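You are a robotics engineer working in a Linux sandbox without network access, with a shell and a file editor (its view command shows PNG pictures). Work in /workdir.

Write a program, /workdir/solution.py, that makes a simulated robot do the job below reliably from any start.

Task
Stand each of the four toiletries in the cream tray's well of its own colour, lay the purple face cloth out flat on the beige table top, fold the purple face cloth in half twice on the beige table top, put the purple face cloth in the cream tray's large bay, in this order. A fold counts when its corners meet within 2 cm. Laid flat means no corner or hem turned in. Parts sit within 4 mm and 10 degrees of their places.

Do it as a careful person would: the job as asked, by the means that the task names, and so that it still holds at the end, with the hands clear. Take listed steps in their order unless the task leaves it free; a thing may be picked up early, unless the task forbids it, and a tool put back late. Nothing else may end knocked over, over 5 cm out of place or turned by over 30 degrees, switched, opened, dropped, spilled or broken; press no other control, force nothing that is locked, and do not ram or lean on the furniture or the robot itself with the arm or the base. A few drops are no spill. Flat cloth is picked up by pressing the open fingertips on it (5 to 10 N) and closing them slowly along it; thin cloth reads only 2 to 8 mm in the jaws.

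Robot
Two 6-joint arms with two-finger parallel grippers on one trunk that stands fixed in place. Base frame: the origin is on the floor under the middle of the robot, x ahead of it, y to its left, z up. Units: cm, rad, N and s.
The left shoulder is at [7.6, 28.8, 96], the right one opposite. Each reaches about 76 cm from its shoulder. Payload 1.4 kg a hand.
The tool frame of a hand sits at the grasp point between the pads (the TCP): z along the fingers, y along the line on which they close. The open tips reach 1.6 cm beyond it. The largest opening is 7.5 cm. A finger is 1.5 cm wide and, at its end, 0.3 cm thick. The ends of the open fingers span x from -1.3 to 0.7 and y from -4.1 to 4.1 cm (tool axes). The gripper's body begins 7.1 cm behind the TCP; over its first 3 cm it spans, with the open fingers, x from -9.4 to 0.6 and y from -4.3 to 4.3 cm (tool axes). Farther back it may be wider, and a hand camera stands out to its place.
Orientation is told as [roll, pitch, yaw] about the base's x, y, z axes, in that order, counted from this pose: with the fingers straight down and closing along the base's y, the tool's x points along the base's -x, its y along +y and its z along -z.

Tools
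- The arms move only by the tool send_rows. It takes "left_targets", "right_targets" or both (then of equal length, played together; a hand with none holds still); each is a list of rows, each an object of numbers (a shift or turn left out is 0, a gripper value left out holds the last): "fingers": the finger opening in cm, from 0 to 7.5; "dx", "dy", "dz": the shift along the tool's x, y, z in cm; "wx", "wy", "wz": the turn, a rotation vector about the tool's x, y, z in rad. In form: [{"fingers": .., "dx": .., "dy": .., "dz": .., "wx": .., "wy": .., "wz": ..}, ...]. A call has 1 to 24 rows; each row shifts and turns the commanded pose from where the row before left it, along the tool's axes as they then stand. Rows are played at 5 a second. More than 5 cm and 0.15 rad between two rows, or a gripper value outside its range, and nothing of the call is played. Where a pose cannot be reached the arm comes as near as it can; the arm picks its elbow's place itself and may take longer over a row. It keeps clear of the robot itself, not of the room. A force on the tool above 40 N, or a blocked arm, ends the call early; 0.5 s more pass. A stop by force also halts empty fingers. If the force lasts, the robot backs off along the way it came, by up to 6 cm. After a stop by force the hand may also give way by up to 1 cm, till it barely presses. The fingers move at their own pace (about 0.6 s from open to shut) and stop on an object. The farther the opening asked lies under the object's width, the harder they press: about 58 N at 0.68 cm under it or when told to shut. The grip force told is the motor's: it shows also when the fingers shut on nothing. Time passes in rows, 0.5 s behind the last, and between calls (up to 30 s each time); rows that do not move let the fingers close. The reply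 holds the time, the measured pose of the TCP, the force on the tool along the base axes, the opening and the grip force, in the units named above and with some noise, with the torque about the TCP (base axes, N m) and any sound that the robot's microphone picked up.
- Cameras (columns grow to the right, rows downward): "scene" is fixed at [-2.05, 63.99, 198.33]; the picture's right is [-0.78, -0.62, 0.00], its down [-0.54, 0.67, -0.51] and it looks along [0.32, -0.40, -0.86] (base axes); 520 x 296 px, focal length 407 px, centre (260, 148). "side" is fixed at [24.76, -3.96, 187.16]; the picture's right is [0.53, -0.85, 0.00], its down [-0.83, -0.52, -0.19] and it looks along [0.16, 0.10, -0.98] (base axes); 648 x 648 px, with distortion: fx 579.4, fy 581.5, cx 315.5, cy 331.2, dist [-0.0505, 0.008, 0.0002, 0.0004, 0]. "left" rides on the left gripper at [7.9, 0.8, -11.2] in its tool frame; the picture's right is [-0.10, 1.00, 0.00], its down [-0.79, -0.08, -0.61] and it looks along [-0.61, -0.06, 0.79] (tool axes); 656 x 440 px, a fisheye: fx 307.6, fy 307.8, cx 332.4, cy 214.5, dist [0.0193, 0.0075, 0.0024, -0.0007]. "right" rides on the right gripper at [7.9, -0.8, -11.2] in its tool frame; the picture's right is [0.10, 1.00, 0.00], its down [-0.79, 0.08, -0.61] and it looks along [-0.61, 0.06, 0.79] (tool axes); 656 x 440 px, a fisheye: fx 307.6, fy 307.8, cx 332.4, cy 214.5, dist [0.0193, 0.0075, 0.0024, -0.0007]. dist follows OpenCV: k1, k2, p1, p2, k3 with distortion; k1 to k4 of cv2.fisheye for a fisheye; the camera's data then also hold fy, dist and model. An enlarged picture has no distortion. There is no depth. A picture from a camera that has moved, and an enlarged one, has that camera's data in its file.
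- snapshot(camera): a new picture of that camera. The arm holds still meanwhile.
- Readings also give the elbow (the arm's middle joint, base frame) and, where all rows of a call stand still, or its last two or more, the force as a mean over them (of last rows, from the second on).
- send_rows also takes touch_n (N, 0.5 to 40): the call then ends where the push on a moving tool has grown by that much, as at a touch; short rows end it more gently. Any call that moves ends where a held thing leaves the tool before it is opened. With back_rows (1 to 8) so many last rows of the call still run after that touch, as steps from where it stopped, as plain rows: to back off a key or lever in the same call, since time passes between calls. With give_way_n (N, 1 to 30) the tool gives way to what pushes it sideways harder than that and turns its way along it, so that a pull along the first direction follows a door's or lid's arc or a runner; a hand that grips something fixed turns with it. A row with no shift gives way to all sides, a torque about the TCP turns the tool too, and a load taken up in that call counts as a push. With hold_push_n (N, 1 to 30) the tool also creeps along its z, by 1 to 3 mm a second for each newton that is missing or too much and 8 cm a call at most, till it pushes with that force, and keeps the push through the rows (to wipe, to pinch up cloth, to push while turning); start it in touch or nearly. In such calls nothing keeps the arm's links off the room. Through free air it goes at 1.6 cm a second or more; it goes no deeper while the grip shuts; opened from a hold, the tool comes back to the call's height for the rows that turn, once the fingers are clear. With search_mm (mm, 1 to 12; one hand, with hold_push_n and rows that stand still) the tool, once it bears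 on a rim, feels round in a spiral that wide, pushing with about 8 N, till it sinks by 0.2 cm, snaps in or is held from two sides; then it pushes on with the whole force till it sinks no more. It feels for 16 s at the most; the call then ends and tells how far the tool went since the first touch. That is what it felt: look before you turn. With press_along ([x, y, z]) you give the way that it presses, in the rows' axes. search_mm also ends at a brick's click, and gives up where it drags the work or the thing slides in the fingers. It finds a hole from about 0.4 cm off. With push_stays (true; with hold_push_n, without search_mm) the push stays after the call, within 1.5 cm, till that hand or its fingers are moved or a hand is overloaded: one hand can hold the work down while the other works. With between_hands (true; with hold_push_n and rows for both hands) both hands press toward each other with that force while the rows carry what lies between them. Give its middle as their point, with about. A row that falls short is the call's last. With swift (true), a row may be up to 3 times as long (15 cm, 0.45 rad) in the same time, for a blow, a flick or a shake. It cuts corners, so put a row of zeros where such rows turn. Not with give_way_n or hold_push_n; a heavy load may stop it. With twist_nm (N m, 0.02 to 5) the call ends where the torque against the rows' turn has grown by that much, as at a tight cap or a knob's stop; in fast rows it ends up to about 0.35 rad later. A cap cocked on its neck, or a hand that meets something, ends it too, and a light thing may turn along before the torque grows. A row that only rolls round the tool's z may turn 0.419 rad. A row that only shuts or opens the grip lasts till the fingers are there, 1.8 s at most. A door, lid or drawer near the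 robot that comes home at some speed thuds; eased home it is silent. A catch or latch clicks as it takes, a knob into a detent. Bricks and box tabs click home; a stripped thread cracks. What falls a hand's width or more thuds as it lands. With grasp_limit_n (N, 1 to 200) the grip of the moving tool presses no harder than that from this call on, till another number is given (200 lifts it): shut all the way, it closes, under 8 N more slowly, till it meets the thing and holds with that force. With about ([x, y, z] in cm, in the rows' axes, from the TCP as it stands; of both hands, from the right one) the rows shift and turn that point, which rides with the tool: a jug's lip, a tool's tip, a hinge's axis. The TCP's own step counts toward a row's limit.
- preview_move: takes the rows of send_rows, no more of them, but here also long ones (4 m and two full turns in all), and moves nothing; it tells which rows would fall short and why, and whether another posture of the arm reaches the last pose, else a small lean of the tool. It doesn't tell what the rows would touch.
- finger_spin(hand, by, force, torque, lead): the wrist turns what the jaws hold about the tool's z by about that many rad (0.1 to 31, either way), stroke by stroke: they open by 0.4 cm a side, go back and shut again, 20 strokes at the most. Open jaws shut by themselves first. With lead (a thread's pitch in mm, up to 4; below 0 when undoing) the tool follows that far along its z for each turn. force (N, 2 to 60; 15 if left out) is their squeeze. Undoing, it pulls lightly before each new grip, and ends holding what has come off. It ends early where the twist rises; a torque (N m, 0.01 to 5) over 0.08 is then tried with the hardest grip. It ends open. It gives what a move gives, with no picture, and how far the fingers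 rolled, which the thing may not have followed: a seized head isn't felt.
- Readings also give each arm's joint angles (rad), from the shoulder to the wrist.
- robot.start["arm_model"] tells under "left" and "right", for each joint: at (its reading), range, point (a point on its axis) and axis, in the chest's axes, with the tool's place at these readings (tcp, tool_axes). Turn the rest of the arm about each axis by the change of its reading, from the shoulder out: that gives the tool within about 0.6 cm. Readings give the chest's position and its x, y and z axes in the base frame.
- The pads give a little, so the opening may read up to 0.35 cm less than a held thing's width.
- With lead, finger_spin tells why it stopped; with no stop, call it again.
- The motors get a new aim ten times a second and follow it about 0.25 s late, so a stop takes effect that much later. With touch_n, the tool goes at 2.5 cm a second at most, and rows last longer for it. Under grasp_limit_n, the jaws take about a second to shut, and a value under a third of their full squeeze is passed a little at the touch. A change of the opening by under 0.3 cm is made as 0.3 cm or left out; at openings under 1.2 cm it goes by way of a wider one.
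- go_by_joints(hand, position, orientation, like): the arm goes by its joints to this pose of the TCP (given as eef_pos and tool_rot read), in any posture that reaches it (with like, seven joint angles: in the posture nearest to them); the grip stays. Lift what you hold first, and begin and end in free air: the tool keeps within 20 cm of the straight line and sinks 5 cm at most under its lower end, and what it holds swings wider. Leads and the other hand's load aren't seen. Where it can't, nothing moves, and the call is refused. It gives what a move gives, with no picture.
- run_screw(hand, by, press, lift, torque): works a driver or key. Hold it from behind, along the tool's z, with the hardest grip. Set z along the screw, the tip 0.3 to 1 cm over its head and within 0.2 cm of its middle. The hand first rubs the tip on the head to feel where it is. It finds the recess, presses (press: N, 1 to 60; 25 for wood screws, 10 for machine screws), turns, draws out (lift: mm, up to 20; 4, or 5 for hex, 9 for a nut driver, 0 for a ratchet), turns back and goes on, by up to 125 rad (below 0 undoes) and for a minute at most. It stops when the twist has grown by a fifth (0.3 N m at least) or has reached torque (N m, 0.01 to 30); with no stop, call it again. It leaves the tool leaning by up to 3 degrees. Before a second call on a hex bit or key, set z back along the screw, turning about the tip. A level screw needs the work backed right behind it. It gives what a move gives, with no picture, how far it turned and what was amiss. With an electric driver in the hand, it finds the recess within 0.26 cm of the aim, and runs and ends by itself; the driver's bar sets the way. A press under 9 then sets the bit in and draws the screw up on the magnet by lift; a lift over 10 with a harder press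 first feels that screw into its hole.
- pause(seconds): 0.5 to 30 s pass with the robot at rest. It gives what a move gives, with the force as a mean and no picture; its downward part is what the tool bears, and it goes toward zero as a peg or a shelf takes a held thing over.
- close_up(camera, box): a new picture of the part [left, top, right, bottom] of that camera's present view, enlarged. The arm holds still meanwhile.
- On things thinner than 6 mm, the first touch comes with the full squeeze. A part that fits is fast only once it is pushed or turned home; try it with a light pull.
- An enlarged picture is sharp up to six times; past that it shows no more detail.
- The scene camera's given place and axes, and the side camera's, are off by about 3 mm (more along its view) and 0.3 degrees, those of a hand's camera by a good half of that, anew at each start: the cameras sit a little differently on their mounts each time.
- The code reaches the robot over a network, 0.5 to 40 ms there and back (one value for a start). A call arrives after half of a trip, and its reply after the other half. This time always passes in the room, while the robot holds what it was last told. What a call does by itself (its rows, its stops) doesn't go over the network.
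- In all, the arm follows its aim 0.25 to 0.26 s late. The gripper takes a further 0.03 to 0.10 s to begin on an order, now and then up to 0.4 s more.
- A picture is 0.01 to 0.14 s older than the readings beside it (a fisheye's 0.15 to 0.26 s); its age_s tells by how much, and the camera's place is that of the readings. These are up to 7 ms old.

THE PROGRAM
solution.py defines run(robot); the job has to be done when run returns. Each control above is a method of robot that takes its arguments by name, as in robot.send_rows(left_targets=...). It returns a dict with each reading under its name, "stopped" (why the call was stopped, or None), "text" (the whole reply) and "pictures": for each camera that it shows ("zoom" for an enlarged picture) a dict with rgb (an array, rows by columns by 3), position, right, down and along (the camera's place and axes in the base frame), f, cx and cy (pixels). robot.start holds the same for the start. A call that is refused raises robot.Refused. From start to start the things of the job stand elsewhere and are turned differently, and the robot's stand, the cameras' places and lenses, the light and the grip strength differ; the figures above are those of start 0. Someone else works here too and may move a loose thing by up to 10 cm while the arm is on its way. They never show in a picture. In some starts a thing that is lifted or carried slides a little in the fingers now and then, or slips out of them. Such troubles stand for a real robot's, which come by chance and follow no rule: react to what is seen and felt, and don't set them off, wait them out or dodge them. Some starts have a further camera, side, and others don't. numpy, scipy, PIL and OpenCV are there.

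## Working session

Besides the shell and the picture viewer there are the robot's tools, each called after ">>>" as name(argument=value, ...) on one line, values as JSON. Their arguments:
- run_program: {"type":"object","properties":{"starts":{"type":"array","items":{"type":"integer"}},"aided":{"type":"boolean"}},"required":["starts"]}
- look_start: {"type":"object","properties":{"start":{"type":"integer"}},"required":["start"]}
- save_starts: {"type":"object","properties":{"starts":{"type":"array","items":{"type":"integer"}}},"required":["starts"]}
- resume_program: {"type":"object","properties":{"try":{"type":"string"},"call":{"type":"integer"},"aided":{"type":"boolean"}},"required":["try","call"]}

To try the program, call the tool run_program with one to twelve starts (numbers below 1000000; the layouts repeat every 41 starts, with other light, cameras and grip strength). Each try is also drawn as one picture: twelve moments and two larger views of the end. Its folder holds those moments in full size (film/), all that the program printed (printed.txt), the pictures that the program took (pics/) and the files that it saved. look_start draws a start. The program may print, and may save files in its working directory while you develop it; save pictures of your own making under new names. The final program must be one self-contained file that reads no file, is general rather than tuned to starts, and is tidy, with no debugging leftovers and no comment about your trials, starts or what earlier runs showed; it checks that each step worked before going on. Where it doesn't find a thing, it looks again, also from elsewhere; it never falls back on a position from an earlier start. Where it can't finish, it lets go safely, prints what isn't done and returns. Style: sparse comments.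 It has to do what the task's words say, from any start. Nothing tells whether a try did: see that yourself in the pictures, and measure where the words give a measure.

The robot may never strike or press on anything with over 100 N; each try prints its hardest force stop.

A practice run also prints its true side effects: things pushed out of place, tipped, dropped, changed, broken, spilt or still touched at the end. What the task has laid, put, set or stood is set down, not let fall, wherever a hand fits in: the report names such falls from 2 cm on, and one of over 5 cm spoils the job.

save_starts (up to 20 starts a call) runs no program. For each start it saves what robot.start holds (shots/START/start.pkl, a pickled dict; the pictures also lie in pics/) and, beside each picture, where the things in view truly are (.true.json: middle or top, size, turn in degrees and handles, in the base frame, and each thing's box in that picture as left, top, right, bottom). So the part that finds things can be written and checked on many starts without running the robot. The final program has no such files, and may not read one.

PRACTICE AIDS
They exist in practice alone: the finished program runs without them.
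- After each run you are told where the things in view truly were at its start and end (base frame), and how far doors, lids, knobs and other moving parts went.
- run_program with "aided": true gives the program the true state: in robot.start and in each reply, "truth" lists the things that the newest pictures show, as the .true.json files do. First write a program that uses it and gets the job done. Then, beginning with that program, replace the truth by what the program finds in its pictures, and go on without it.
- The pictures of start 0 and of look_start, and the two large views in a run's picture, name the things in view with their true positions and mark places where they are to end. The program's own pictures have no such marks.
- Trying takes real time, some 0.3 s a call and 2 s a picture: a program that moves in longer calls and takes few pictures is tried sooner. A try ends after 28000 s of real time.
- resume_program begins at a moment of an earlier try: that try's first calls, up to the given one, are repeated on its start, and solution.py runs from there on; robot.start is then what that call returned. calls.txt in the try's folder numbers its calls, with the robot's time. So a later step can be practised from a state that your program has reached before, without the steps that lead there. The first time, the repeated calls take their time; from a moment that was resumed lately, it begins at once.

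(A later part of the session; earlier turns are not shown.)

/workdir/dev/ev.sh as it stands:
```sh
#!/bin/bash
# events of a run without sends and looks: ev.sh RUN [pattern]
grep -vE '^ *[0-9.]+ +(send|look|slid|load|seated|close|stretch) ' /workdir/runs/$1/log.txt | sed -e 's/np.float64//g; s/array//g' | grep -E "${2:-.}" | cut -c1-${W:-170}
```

```bash
cd /workdir && for s in 123 128 142; do echo "=== $s"; W=190 dev/ev.sh 056_start$s 'BOTTLES|TROUBLE|FOLD|SCOOP|LOWER|MID|shape|bay|END|laid' | sed -e 's/\[\[.*\]\]$//' | cut -c1-175; done
```

```text
=== 123
205.1 BOTTLES 123 {'blue': ([-0.1, 0.0], 74.4), 'orange': ([-0.0, 0.1], 74.4), 'pink': ([0.1, -0.0], 74.4), 'green': ([0.0, -0.1], 74.4)}
210.9 shape 125 [12.41 16.37 23.23 27.91] [1.08 1.2  0.66 3.28] 0.41
227.2 shape 138 [11.18 15.77 23.48 27.63] [0.77 1.24 0.5  2.93] 0.38
253.6 shape 150 [20.87 24.97 31.35 32.67] [0.18 3.73 0.54 3.09] 0.71
277.4 shape 165 [29.37 29.46 29.64 29.87] [0.22 0.09 0.53 0.2 ] 1.02
283.7  MID [('l', 'aim', -1.2, 'tip', -0.09, -2.3, 7.45), ('r', 'aim', -0.23, 'tip', -0.36, 1.7, 7.51)] sides [29.1  29.21] z [74.5 74.7 74.8 74.3] view 47
292.8  MID [('l', 'aim', -1.2, 'tip', -1.35, -2.2, 0.74), ('r', 'aim', -0.23, 'tip', -0.06, 2.0, 0.38)] sides [26.1 26.6] z [74.4 74.4 74.7 74.3] view 47
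306.9 shape 178 [14.81 16.46 29.27 30.58] [0.08 0.86 1.28 0.35] 0.54
306.9 FOLD 1 [[0.8, 0.9, 74.9, 74.3], [-2.0, 0.9, 74.3, 74.5]] hems 29.7 29.6 idx [3 2 0 1]
328.4  SCOOP [('r', 0.81, 2.6, 0, 0, [0.0, -3.0, 12.0])] 
332.6  LOWER 191 [('r', 14.97, 6.5, 0.67)] view 53 
339.4 shape 197 [14.66 15.41 15.73 15.82] [1.01 0.61 0.8  0.97] 0.28
339.4 FOLD 2 L1 [30.9, 5.8, 74.3] L2..4 [[0.7, 1.0, 74.8], [0.5, 0.5, 76.0], [1.0, -0.8, 76.4]] spread 1.8
353.2  SCOOP [('l', 3.74, 1.3, 0, 30, [0.0, 1.0, -1.0])] 
355.5 TROUBLE 208 the fingers did not get all layers 
359.2 shape 211 [14.61 15.48 15.65 15.92] [0.86 0.64 0.92 0.95] 0.28
359.2 FOLD 2 L1 [30.9, 5.9, 74.3] L2..4 [[0.7, 1.0, 74.8], [0.5, 0.5, 76.0], [1.0, -0.8, 76.4]] spread 1.8
371.6  SCOOP [('l', 5.99, 1.4, 0, 30, [0.0, 0.0, -0.0])] 
373.9 TROUBLE 221 the fingers did not get all layers 
377.5 shape 224 [14.66 15.45 15.64 15.83] [0.82 0.7  0.76 0.85] 0.28
377.5 FOLD 2 L1 [30.9, 5.9, 74.3] L2..4 [[0.7, 1.0, 74.8], [0.5, 0.5, 76.0], [1.0, -0.8, 76.4]] spread 1.8
391.2  SCOOP [('l', 5.27, 1.0, 0, 30, [-0.0, -1.0, 1.0])] 
393.4 TROUBLE 235 the fingers did not get all layers 
397.1 shape 238 [14.63 15.43 15.68 15.8 ] [0.91 0.61 0.83 0.86] 0.28
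397.1 FOLD 2 L1 [30.9, 5.9, 74.3] L2..4 [[0.7, 1.0, 74.8], [0.5, 0.5, 76.0], [0.9, -0.8, 76.4]] spread 1.8
410.9  SCOOP [('l', 5.26, 1.0, 0, 30, [-0.0, -1.0, 1.0])] 
413.1 TROUBLE 249 the fingers did not get all layers 
416.9 shape 252 [14.6  15.49 15.7  15.81] [0.88 0.68 0.82 0.72] 0.28
416.9 FOLD 2 L1 [30.9, 5.9, 74.3] L2..4 [[0.7, 1.0, 74.8], [0.5, 0.5, 76.0], [0.9, -0.8, 76.4]] spread 1.8
430.9  SCOOP [('l', 3.73, 1.1, 0, 30, [0.0, 1.0, 1.0])] 
433.2 TROUBLE 263 the fingers did not get all layers 
436.9 shape 266 [14.68 15.45 15.66 15.82] [0.69 0.81 0.84 0.85] 0.28
436.9 FOLD 2 L1 [31.0, 6.1, 74.3] L2..4 [[0.7, 1.0, 74.8], [0.5, 0.5, 75.9], [0.9, -0.8, 76.4]] spread 1.8
450.9  SCOOP [('l', 3.73, 1.2, 0, 30, [1.0, -0.0, 0.0])] 
453.2 TROUBLE 277 the fingers did not get all layers 
498.9 TROUBLE 307 the blue one is not where it was 
521.4 TROUBLE 319 the blue one is not where it was 
544.0 TROUBLE 331 the blue one is not where it was 
569.1 TROUBLE 343 the blue one is not where it was 
593.9 TROUBLE 355 the blue one is not where it was 
618.2 TROUBLE 367 the blue one is not where it was 
643.2 TROUBLE 379 the blue one is not where it was 
676.8 TROUBLE 393 the blue one is not where it was 
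712.0 TROUBLE 407 the blue one is not where it was 
736.5 TROUBLE 419 the blue one is not where it was 
769.6 TROUBLE 433 the blue one is not where it was 
777.5 END [0.5, 0.7, 1.2, 1.2, 1.4, 1.8] [[31.0, 6.1, 74.3], [31.9, 5.3, 76.4], [31.5, 6.6, 75.9], [31.7, 7.1, 74.8]] {'blue': ([0.1, 1.6], 74.2), 'orange': ([-0.0, 0.1], 74.4
=== 128
196.6 TROUBLE 119 no free way for the left hand 
251.2 BOTTLES 160 {'blue': ([-0.0, -0.0], 74.4), 'orange': ([0.1, -0.0], 74.4), 'pink': ([0.1, -0.0], 74.4), 'green': ([0.1, 0.1], 74.4)}
256.1 shape 163 [10.76 14.74 20.48 27.74] [1.32 0.73 0.27 1.41] 0.35
277.7 shape 175 [11.03 14.63 20.1  27.59] [1.64 0.56 0.09 1.26] 0.35
300.0 shape 187 [15.82 17.33 28.74 29.07] [1.35 0.38 1.2  2.19] 0.54
324.6 shape 201 [29.04 29.61 29.93 30.04] [0.31 0.11 0.69 0.15] 1.02
329.8  MID [('l', 'aim', -0.22, 'tip', -0.47, -1.9, 7.47), ('r', 'aim', -1.55, 'tip', -0.64, 1.3, 7.5)] sides [28.84 29.2 ] z [74.3 74.3 74.5 74.8] view 54
339.0  MID [('l', 'aim', -0.22, 'tip', -0.29, -2.4, 0.57), ('r', 'aim', -1.55, 'tip', -1.63, 1.7, 0.4)] sides [26.24 26.12] z [74.3 74.3 74.4 74.9] view 54
356.4 shape 217 [14.2  15.37 29.19 30.37] [1.59 0.98 0.56 0.25] 0.51
356.4 FOLD 1 [[-1.3, -0.7, 75.0, 74.5], [-3.4, -0.4, 74.3, 74.3]] hems 28.9 29.1 idx [2 1 3 0]
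378.0  SCOOP [('r', 0.59, 2.9, 0, 0, [-2.0, -3.0, 10.0])] 
382.1  LOWER 230 [('r', None, 6.5, 0.57)] view 60 
389.6 shape 236 [14.51 14.53 16.01 16.55] [1.91 0.75 0.15 0.8 ] 0.27
389.6 FOLD 2 L1 [40.1, 4.5, 76.6] L2..4 [[-7.8, -4.4, 76.7], [-6.9, -4.9, 74.7], [-3.5, -6.3, 74.3]] spread 9.0
403.9  SCOOP [('l', 4.5, 1.7, -91, 0, [-0.0, -0.0, 1.0])] 
406.2 TROUBLE 247 the fingers did not get all layers 
410.5 shape 250 [14.61 14.64 16.37 16.4 ] [1.68 0.7  0.26 0.48] 0.28
410.5 FOLD 2 L1 [40.4, 4.5, 76.7] L2..4 [[-7.9, -4.4, 76.5], [-7.1, -4.8, 74.5], [-2.0, -6.4, 74.3]] spread 9.0
425.2  SCOOP [('l', 0.68, 3.6, -90, 0, [-0.0, -0.0, 1.0])] 
427.6 TROUBLE 261 the fingers did not get all layers 
431.6 shape 264 [14.53 14.73 16.48 16.58] [1.84 0.67 0.12 0.51] 0.28
431.6 FOLD 2 L1 [42.1, 4.8, 77.0] L2..4 [[-7.1, -4.1, 76.1], [-6.5, -4.5, 74.3], [-0.6, -5.9, 74.3]] spread 8.2
447.8  SCOOP [('l', 0.32, 5.0, -93, 0, [-3.0, 1.0, 7.0])] 
460.5  laid [('l', [-0.5, 0.4, 76.4])] 
472.0 shape 284 [13.97 20.23 20.92 25.12] [6.49 1.21 3.78 0.22] 0.3
472.0 FOLD 2 L1 [37.4, 30.5, 74.7] L2..4 [[-1.3, 5.0, 75.3], [-1.9, -7.9, 75.0], [7.5, 16.5, 77.8]] spread 26.1
472.0 bay 284 [ -7.42 -15.25] [ 7.9  11.31]
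507.4 END [5.2, 8.1, 12.9, 14.5, 18.1, 26.1] [[37.4, 30.5, 74.7], [36.1, 25.5, 75.3], [35.5, 38.4, 75.0], [44.9, 14.0, 77.8]] {'blue': ([-0.0, -0.0], 74.4), 'orange': ([0.1, -
=== 142
207.1 BOTTLES 137 {'blue': ([0.0, 0.2], 74.4), 'orange': ([0.2, 0.2], 74.4), 'pink': ([0.2, -0.0], 74.4), 'green': ([0.2, -0.1], 74.4)}
212.7 shape 140 [13.07 16.13 22.84 25.41] [1.98 1.01 0.77 3.18] 0.37
248.5 shape 161 [28.6  29.   29.81 29.91] [0.15 0.2  0.31 0.73] 1.0
254.0  MID [('l', 'aim', -1.3, 'tip', -0.37, -2.5, 7.5), ('r', 'aim', -0.52, 'tip', -0.38, 1.4, 7.5)] sides [28.83 29.1 ] z [74.9 75.4 74.8 74.3] view 41
263.2  MID [('l', 'aim', -1.3, 'tip', -1.38, -2.2, 0.66), ('r', 'aim', -0.52, 'tip', -0.38, 1.6, 0.49)] sides [25.92 26.32] z [74.3 74.6 74.8 74.3] view 41
276.8 shape 174 [14.74 15.23 29.89 30.49] [0.91 0.86 0.11 0.14] 0.53
276.8 FOLD 1 [[0.9, 0.5, 75.0, 74.4], [-0.9, 0.6, 75.3, 74.4]] hems 29.7 29.7 idx [3 2 0 1]
300.1  SCOOP [('l', 0.42, 2.3, -2, 5, [1.0, -3.0, 6.0])] 
304.2  LOWER 189 [('l', 14.99, 6.0, 0.41)] view 47 
315.2 shape 196 [14.22 15.32 15.42 16.03] [0.33 0.48 0.42 0.41] 0.27
315.2 FOLD 2 L1 [33.1, 27.3, 74.3] L2..4 [[0.9, 0.5, 74.8], [-0.3, -0.1, 75.3], [-1.0, -1.7, 76.3]] spread 2.9
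335.8  SCOOP [('l', 5.97, 1.3, 89, 0, [-2.0, 0.0, 2.0])] 
338.1 TROUBLE 209 the fingers did not get all layers 
345.4 shape 213 [14.34 15.53 15.55 16.01] [0.44 0.37 0.35 0.4 ] 0.28
345.4 FOLD 2 L1 [33.1, 27.3, 74.3] L2..4 [[0.8, 0.6, 74.8], [-0.4, -0.1, 75.3], [-1.1, -1.7, 76.3]] spread 3.0
366.0  SCOOP [('l', 5.94, 1.2, 89, 0, [-1.0, 1.0, 3.0])] 
368.3 TROUBLE 226 the fingers did not get all layers 
375.8 shape 230 [14.3  15.48 15.58 16.06] [0.32 0.46 0.45 0.56] 0.28
375.8 FOLD 2 L1 [33.0, 27.3, 74.3] L2..4 [[0.9, 0.6, 74.8], [-0.3, -0.1, 75.3], [-1.0, -1.7, 76.3]] spread 3.0
395.1  SCOOP [('l', 6.0, 1.4, 89, 0, [0.0, -0.0, 0.0])] 
397.4 TROUBLE 242 the fingers did not get all layers 
404.8 shape 246 [14.29 15.47 15.52 16.01] [0.39 0.44 0.37 0.45] 0.27
404.8 FOLD 2 L1 [33.0, 27.3, 74.3] L2..4 [[0.9, 0.6, 74.8], [-0.3, -0.1, 75.3], [-1.0, -1.7, 76.3]] spread 3.0
425.0  SCOOP [('l', 5.95, 1.1, 89, 0, [-2.0, 1.0, 3.0])] 
427.3 TROUBLE 259 the fingers did not get all layers 
434.8 shape 263 [14.3  15.57 15.73 15.86] [0.6  0.33 0.57 0.42] 0.28
434.8 FOLD 2 L1 [33.0, 27.3, 74.3] L2..4 [[0.9, 0.6, 74.8], [-0.3, -0.1, 75.3], [-1.0, -1.7, 76.3]] spread 3.0
455.2  SCOOP [('l', 5.91, 1.3, 90, 0, [0.0, 1.0, 1.0])] 
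457.4 TROUBLE 276 the fingers did not get all layers 
464.9 shape 280 [14.32 15.54 15.59 15.94] [0.38 0.64 0.38 0.63] 0.27
464.9 FOLD 2 L1 [33.0, 27.3, 74.3] L2..4 [[0.9, 0.6, 74.8], [-0.3, -0.1, 75.3], [-1.0, -1.7, 76.3]] spread 3.0
485.5  SCOOP [('l', 5.93, 0.9, 90, 0, [-0.0, 1.0, 6.0])] 
487.8 TROUBLE 293 the fingers did not get all layers 
495.1 shape 297 [14.29 15.51 15.54 15.94] [0.52 0.38 0.38 0.37] 0.27
495.1 FOLD 2 L1 [33.0, 27.3, 74.3] L2..4 [[0.9, 0.6, 74.8], [-0.3, -0.1, 75.3], [-1.0, -1.7, 76.3]] spread 3.0
515.7  SCOOP [('l', 5.97, 1.2, 89, 0, [-2.0, 1.0, 2.0])] 
518.0 TROUBLE 310 the fingers did not get all layers 
525.4 shape 314 [14.3  15.58 15.6  15.84] [0.41 0.64 0.38 0.58] 0.27
525.4 FOLD 2 L1 [33.0, 27.3, 74.3] L2..4 [[0.9, 0.5, 74.8], [-0.3, -0.1, 75.3], [-1.0, -1.7, 76.3]] spread 2.9
544.7  SCOOP [('l', 5.98, 1.4, 90, 0, [-0.0, 1.0, 1.0])] 
547.0 TROUBLE 326 the fingers did not get all layers 
561.4 END [0.3, 1.0, 1.3, 1.7, 2.0, 2.9] [[33.0, 27.3, 74.3], [32.0, 25.6, 76.3], [32.7, 27.2, 75.3], [33.9, 27.8, 74.8]] {'blue': ([0.0, 0.2], 74.4), 'orange': ([0.2, 0.2], 7
```

```bash
cd /workdir && wc -l src/*.py && cat src/k_fold.py
```

```text
   166 src/a_geo.py
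   146 src/b_view.py
   370 src/c_world.py
   143 src/d_find.py
   189 src/e_arm.py
   175 src/f_bot.py
   340 src/g_toiletries.py
   111 src/h_outline.py
   276 src/i_hands.py
   137 src/j_cloth.py
   163 src/k_fold.py
   203 src/l_job.py
    26 src/m_run.py
   209 src/x_trace.py
    24 src/y_bottles.py
    39 src/y_flat.py
   124 src/y_fold.py
    14 src/y_full.py
    15 src/y_lab.py
  2870 total


def near_and_far(corners):
    """A rectangle's corners as [[near left, near right], [far left, far right]]."""
    pairs = corners[np.argsort(corners[:, 0])].reshape(2, 2, 2)
    return np.array([pair[np.argsort(-pair[:, 1])] for pair in pairs])


class Folder:
    """Folds the flat cloth toward the robot, then sideways, and carries it to the bay."""
    INSET, WIDE = 2.3, 3.5
    # The second fold shortens the outer layer. The first makes up for that by pinching off the middle: (end lifted next, other end).
    ASKEW = np.array([-0.5, -1.55])
    HANG = [(-18, 89.5), (-12.5, 84.5), (-7, 79.7), (-2, 76.7), (0, 76.0)]
    # The second fold: its radius, its distance from the lower hems when the hems meet, and the fingertips' last height.
    RADIUS, LOWER, LAST = 1.9, 15.1, 76.8
    GRIP, BEFORE, NEARER = 7.2, 6.0, 1.1
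    ARCH = [(0.05, 77.2), (0.2, 81.5), (0.4, 85), (0.58, 86), (0.78, 84.5), (0.92, 81.5), (1, LAST + 2.5)]
    LIFT = [(0.5, 78), (2, 83), (4, 90)]
    LAY = [(7, 89.4), (6, 84.4), (3, 80), (1, 77.4), (0, 76.2)]

    def __init__(self, hands):
        self.hands, self.bot, self.world = hands, hands.bot, hands.world

    def first_fold_plan(self, outline, place):
        """({arm: (place to pinch, tool axes)}, the cloth's corners, the fold's last pose, the side to lift next);
        None if the cloth lies unhandily."""
        hands, corners = self.hands, near_and_far(outline.box()[0])
        middles = corners.mean(0)
        ahead, half = -left_of(unit(middles[0] - middles[1])), norm(middles[0] - middles[1]) / 2 - self.INSET
        plans = []
        for x in (45.5, 44.0, 42.5):
            end, options = np.array([x, place[1], 0.0]), []
            for arm, outward in zip(self.bot.arms, (1, -1)):
                xy = middles.mean(0) + outward * half * left_of(ahead) + self.ASKEW.mean() * ahead
                options.append([])
                for side in (1, -1):
                    cost = hands.leans(arm, xy, ahead, side, [(0, 74.5, 0, self.WIDE), (0, 81, 0, self.WIDE)])
                    cost += hands.leans(arm, placed(end, [0, outward * half]), toward(end[2]), side, [(s, z, 0, self.WIDE) for s, z in self.HANG[::2]])
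                    options[-1] += [(c, xy, tool(bearing(ahead) + side * np.pi / 2, lean)) for c, lean in zip(cost, LEANS) if np.isfinite(c)]
            for pair in sorted(itertools.product(*options), key=lambda pair: pair[0][0] + pair[1][0]):
                spots = {arm: option[1:] for arm, option in zip(self.bot.arms, pair)}
                if hands.apart({arm: by_tip(lifted(xy, 75), R) for arm, (xy, R) in spots.items()}) > 4.0:
                    folded = placed(end, np.array([[-14, 14.7], [-14, -14.7], [1, -14.7], [1, 14.7]]))
                    costs = [min((plan[0] for plan in self.second_fold_plans(folded, side)), default=np.inf) for side in (0, 1)]
                    plans.append((min(costs), spots, corners, end, int(np.argmin(costs))))
                    break
            if plans and plans[-1][0] < 3:
                break
        return min(plans, key=lambda plan: plan[0])[1:] if plans else None

    def first_fold(self, spots, corners, end, side):
        """Lifts the cloth by the middles of two hems, so that it hangs double, and lays it down so."""
        bot, hands = self.bot, self.hands
        ahead, views = unit((corners[1] - corners[0]).sum(0)), hands.hover(spots)
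        for k, arm in enumerate(bot.arms):
            (near, far), inward = corners[:, k], (2 * k - 1) * left_of(ahead)
            shifts = [hem_shift(views[arm], xy, way) for xy, way in ((near + 5.5 * inward, ahead), (far + 5.5 * inward, -ahead), ((near + far) / 2, inward))]
            a, b, c = (shift or 0.0 for shift in shifts)
            trace('middle', bot, arm.name, shifts)
            if shifts.count(None) > 1 or abs(a + b) > 1.5:
                raise Trouble('the cloth has shifted')
            spots[arm] = (near + far) / 2 + ((a - b) / 2 + self.ASKEW[k - side]) * ahead + (c + self.INSET) * inward, spots[arm][1]
        trace('mid', bot, spots, ahead)
        if hands.close_on(spots, self.WIDE):
            raise Trouble('the fingers catch no cloth')
        trace('mid', bot, spots, ahead)
        start = np.r_[(bot.left.tip + bot.right.tip)[:2] / 2, bearing(bot.left.tip - bot.right.tip) - np.pi / 2]
        half = norm(bot.left.tip - bot.right.tip) / 2 + 0.2

        def through(stops):
            return {arm: [by_tip(lifted(placed(pose, [s, outward * half]), z), turn((pose[2] - start[2]) * UP) @ spots[arm][1])
                          for pose, s, z in stops] for arm, outward in zip(bot.arms, (1, -1))}

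        hands.carry(through([(start, 0, 78), (start, 0, 89.5), (end, *self.HANG[0])]), rest=3)
        hands.carry(through([(end, *stop) for stop in self.HANG[1:]]), 2.0, rest=1)
        bot.grip(bot.arms, 5.0)
        bot.rise({arm: arm.pose[0][2] + 7 for arm in bot.arms}, step=2.5)

    def second_fold_plans(self, corners, side):
        """(cost, arm, place on the hem to lift, way to the other hem, that hem's corners, tool axes), the best first."""
        hands, plans = self.hands, []
        start, end = near_and_far(corners).transpose(1, 0, 2)[[side, 1 - side]]
        pin, opening, rolls = hands.SCOOPS[2]
        edge, way = start[0] + self.GRIP * unit(start[1] - start[0]), unit((end - start).sum(0))
        for arm in self.bot.arms:
            for cost, R in hands.edge_axes(arm, [(edge + (pin - opening / 2) * way, way)], opening, rolls[0]):
                last = hands.reaching(arm, lifted(end.mean(0) - 3 * way, 76.8), facing(R))
                if last and math.cos(facing(R)) > 0 and arm.room(*last, 6.0) > 0.2:
                    plans.append((cost + math.acos(min(-last[1][2, 2], 1)), arm, edge, way, end, R))
        stowing = self.stow_plans(np.r_[end, ((start + end) / 2)[::-1]], end[0]) if plans else []
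        return sorted([(cost + (0.5 * stowing[0][0] if stowing else 3), *rest) for cost, *rest in plans], key=lambda plan: plan[0])

    def second_fold(self, plan):
        """Carries one short hem over to the other in an arch, and comes again till the fold lies midway."""
        bot, hands = self.bot, self.hands
        _, arm, edge, way, end, R = plan
        bot.make_way(arm, edge, end[0])
        hands.scoop(arm, edge, way, R, 2)
        start, yaw, along = arm.tip[:2], facing(arm.pose[1]), unit(end[1] - end[0])
        goal, arch = end[0] + (self.GRIP - self.NEARER) * along - self.BEFORE * way, self.ARCH

        def through(stops):
            return {arm: [hands.carrying(arm, lifted(start + t * (goal - start), z), yaw) for t, z in stops]}

        for attempt in range(4):
            hands.carry(through(arch), rest=2)
            length = lower_length(bot.look(arm), end[0], -way, along, self.RADIUS)
            trace('lower', bot, {arm: length}, {arm: (arm.tip[:2] - end[0]) @ -way})
            excess = 0.0 if length is None else length - self.LOWER
            if abs(excess) < 0.4 or attempt == 3:
                break
            goal = goal + np.clip(1.5 * excess, -3, 3) * way
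            arch = [(0.85, 82), (0.6, 85), *self.ARCH[2:]] if excess < 0 else self.ARCH[-2:]
        hands.carry(through([(1, self.LAST)]), rest=1)
        hands.slip_out(arm, 3 * way, 6.0)

    def stow_plans(self, corners, open_corner):
        """(cost, arm, place on an open hem, inward, tool axes, the same for the bay with the hand's roll there), the best first."""
        hands, kit, plans = self.hands, self.world.pose('kit'), []
        pin, opening, rolls = hands.SCOOPS[4]
        k, centre, bay = norm(corners - open_corner).argmin(), corners.mean(0), placed(kit, [BAY_X, 0])
        arms = [arm for arm in self.bot.arms if norm(bay - arm.kin.base) < 62]
        for arm, j, side in itertools.product(arms, (k - 1, (k + 1) % 4), (1, -1)):
            along = unit(corners[j] - corners[k])
            edge = corners[k] + 6.5 * along
            inward = left_of(along) * np.sign(left_of(along) @ (centre - edge))
            stops = [(pin - opening / 2, z, rolls[0], opening) for z in (75.5, 81)] + [(pin + s, z, rolls[1], 1) for s, z in self.LIFT]
            taking = hands.leans(arm, edge, inward, side, stops)
            for quarter, roll in itertools.product((1, -1), rad([30, 20, 10])) if np.isfinite(taking).any() else ():
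                body = toward(kit[2] + quarter * np.pi / 2)
                end = bay - 1.3 * body - (centre - edge) @ left_of(inward) * left_of(body)
                laying = hands.leans(arm, end, body, side, [(s, z, roll, 3) for s, z in self.LAY[::2] + [(-6, 76.6), (-6, 81)]])
                cost = taking[:, None] + laying + np.abs(LEANS[:, None] - LEANS) + 3 * (rolls[1] - roll) + 0.5 * (abs(inward[0]) < 0.7)
                if np.isfinite(cost.min()):
                    R, bay_R = (tool(bearing(way) + side * np.pi / 2, LEANS[i]) for way, i in zip((inward, body), divmod(cost.argmin(), len(LEANS))))
                    plans.append((cost.min(), arm, edge, inward, R, end, body, rolled(bay_R, body, roll)))
        return sorted(plans, key=lambda plan: plan[0])

    def stow(self, plan):
        """Carries the stack by an open hem, lays it out along the bay and strokes that hem flat."""
        bot, hands, kit = self.bot, self.hands, self.world.pose('kit')
        _, arm, edge, inward, R, end, body, bay_R = plan

        def along(xy, way, axes, stops):
            return [by_tip(lifted(xy + s * way, z), axes) for s, z in stops]

        bot.make_way(arm, edge, end)
        hands.scoop(arm, edge, inward, R, 4)
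        lift = along(arm.tip[:2], inward, rolled(R, inward, hands.SCOOPS[4][2][1]), self.LIFT)
        up, down = (arm.column(arm.kin.inverse(*pose)[0], np.array([95, 98, 101])) for pose in (lift[-1], *along(end, body, bay_R, self.LAY[:1])))
        over = np.linspace(up[-1], down[-1], 12)
        hands.carry({arm: lift + list(zip(*arm.kin.forward(np.r_[up[:-1], over])[:2]))}, 3.0, 2)
        bot.look(arm)
        moved = self.world.pose('kit')
        shift, turned = placed(moved, within(kit, end)) - end, wrap(moved[2] - kit[2])
        end, body, bay_R = end + shift, toward(bearing(body) + turned), turn(turned * UP) @ bay_R
        down = [(p + lifted(shift, 0), axes) for p, axes in zip(*arm.kin.forward(down[::-1])[:2])]
        hands.carry({arm: down + along(end, body, bay_R, self.LAY)}, 2.0, 1)
        trace('laid', bot, {arm: end})
        bot.play({arm: along(end, body, bay_R, [(-1, 76.3)])}, fingers=3.0, rest=2)
        bot.play({arm: along(end, body, bay_R, [(-3.5, 76.5), (-6, 76.7)])}, step=1.5)
        bot.rise({arm: arm.pose[0][2] + 7}, step=2.5)
```

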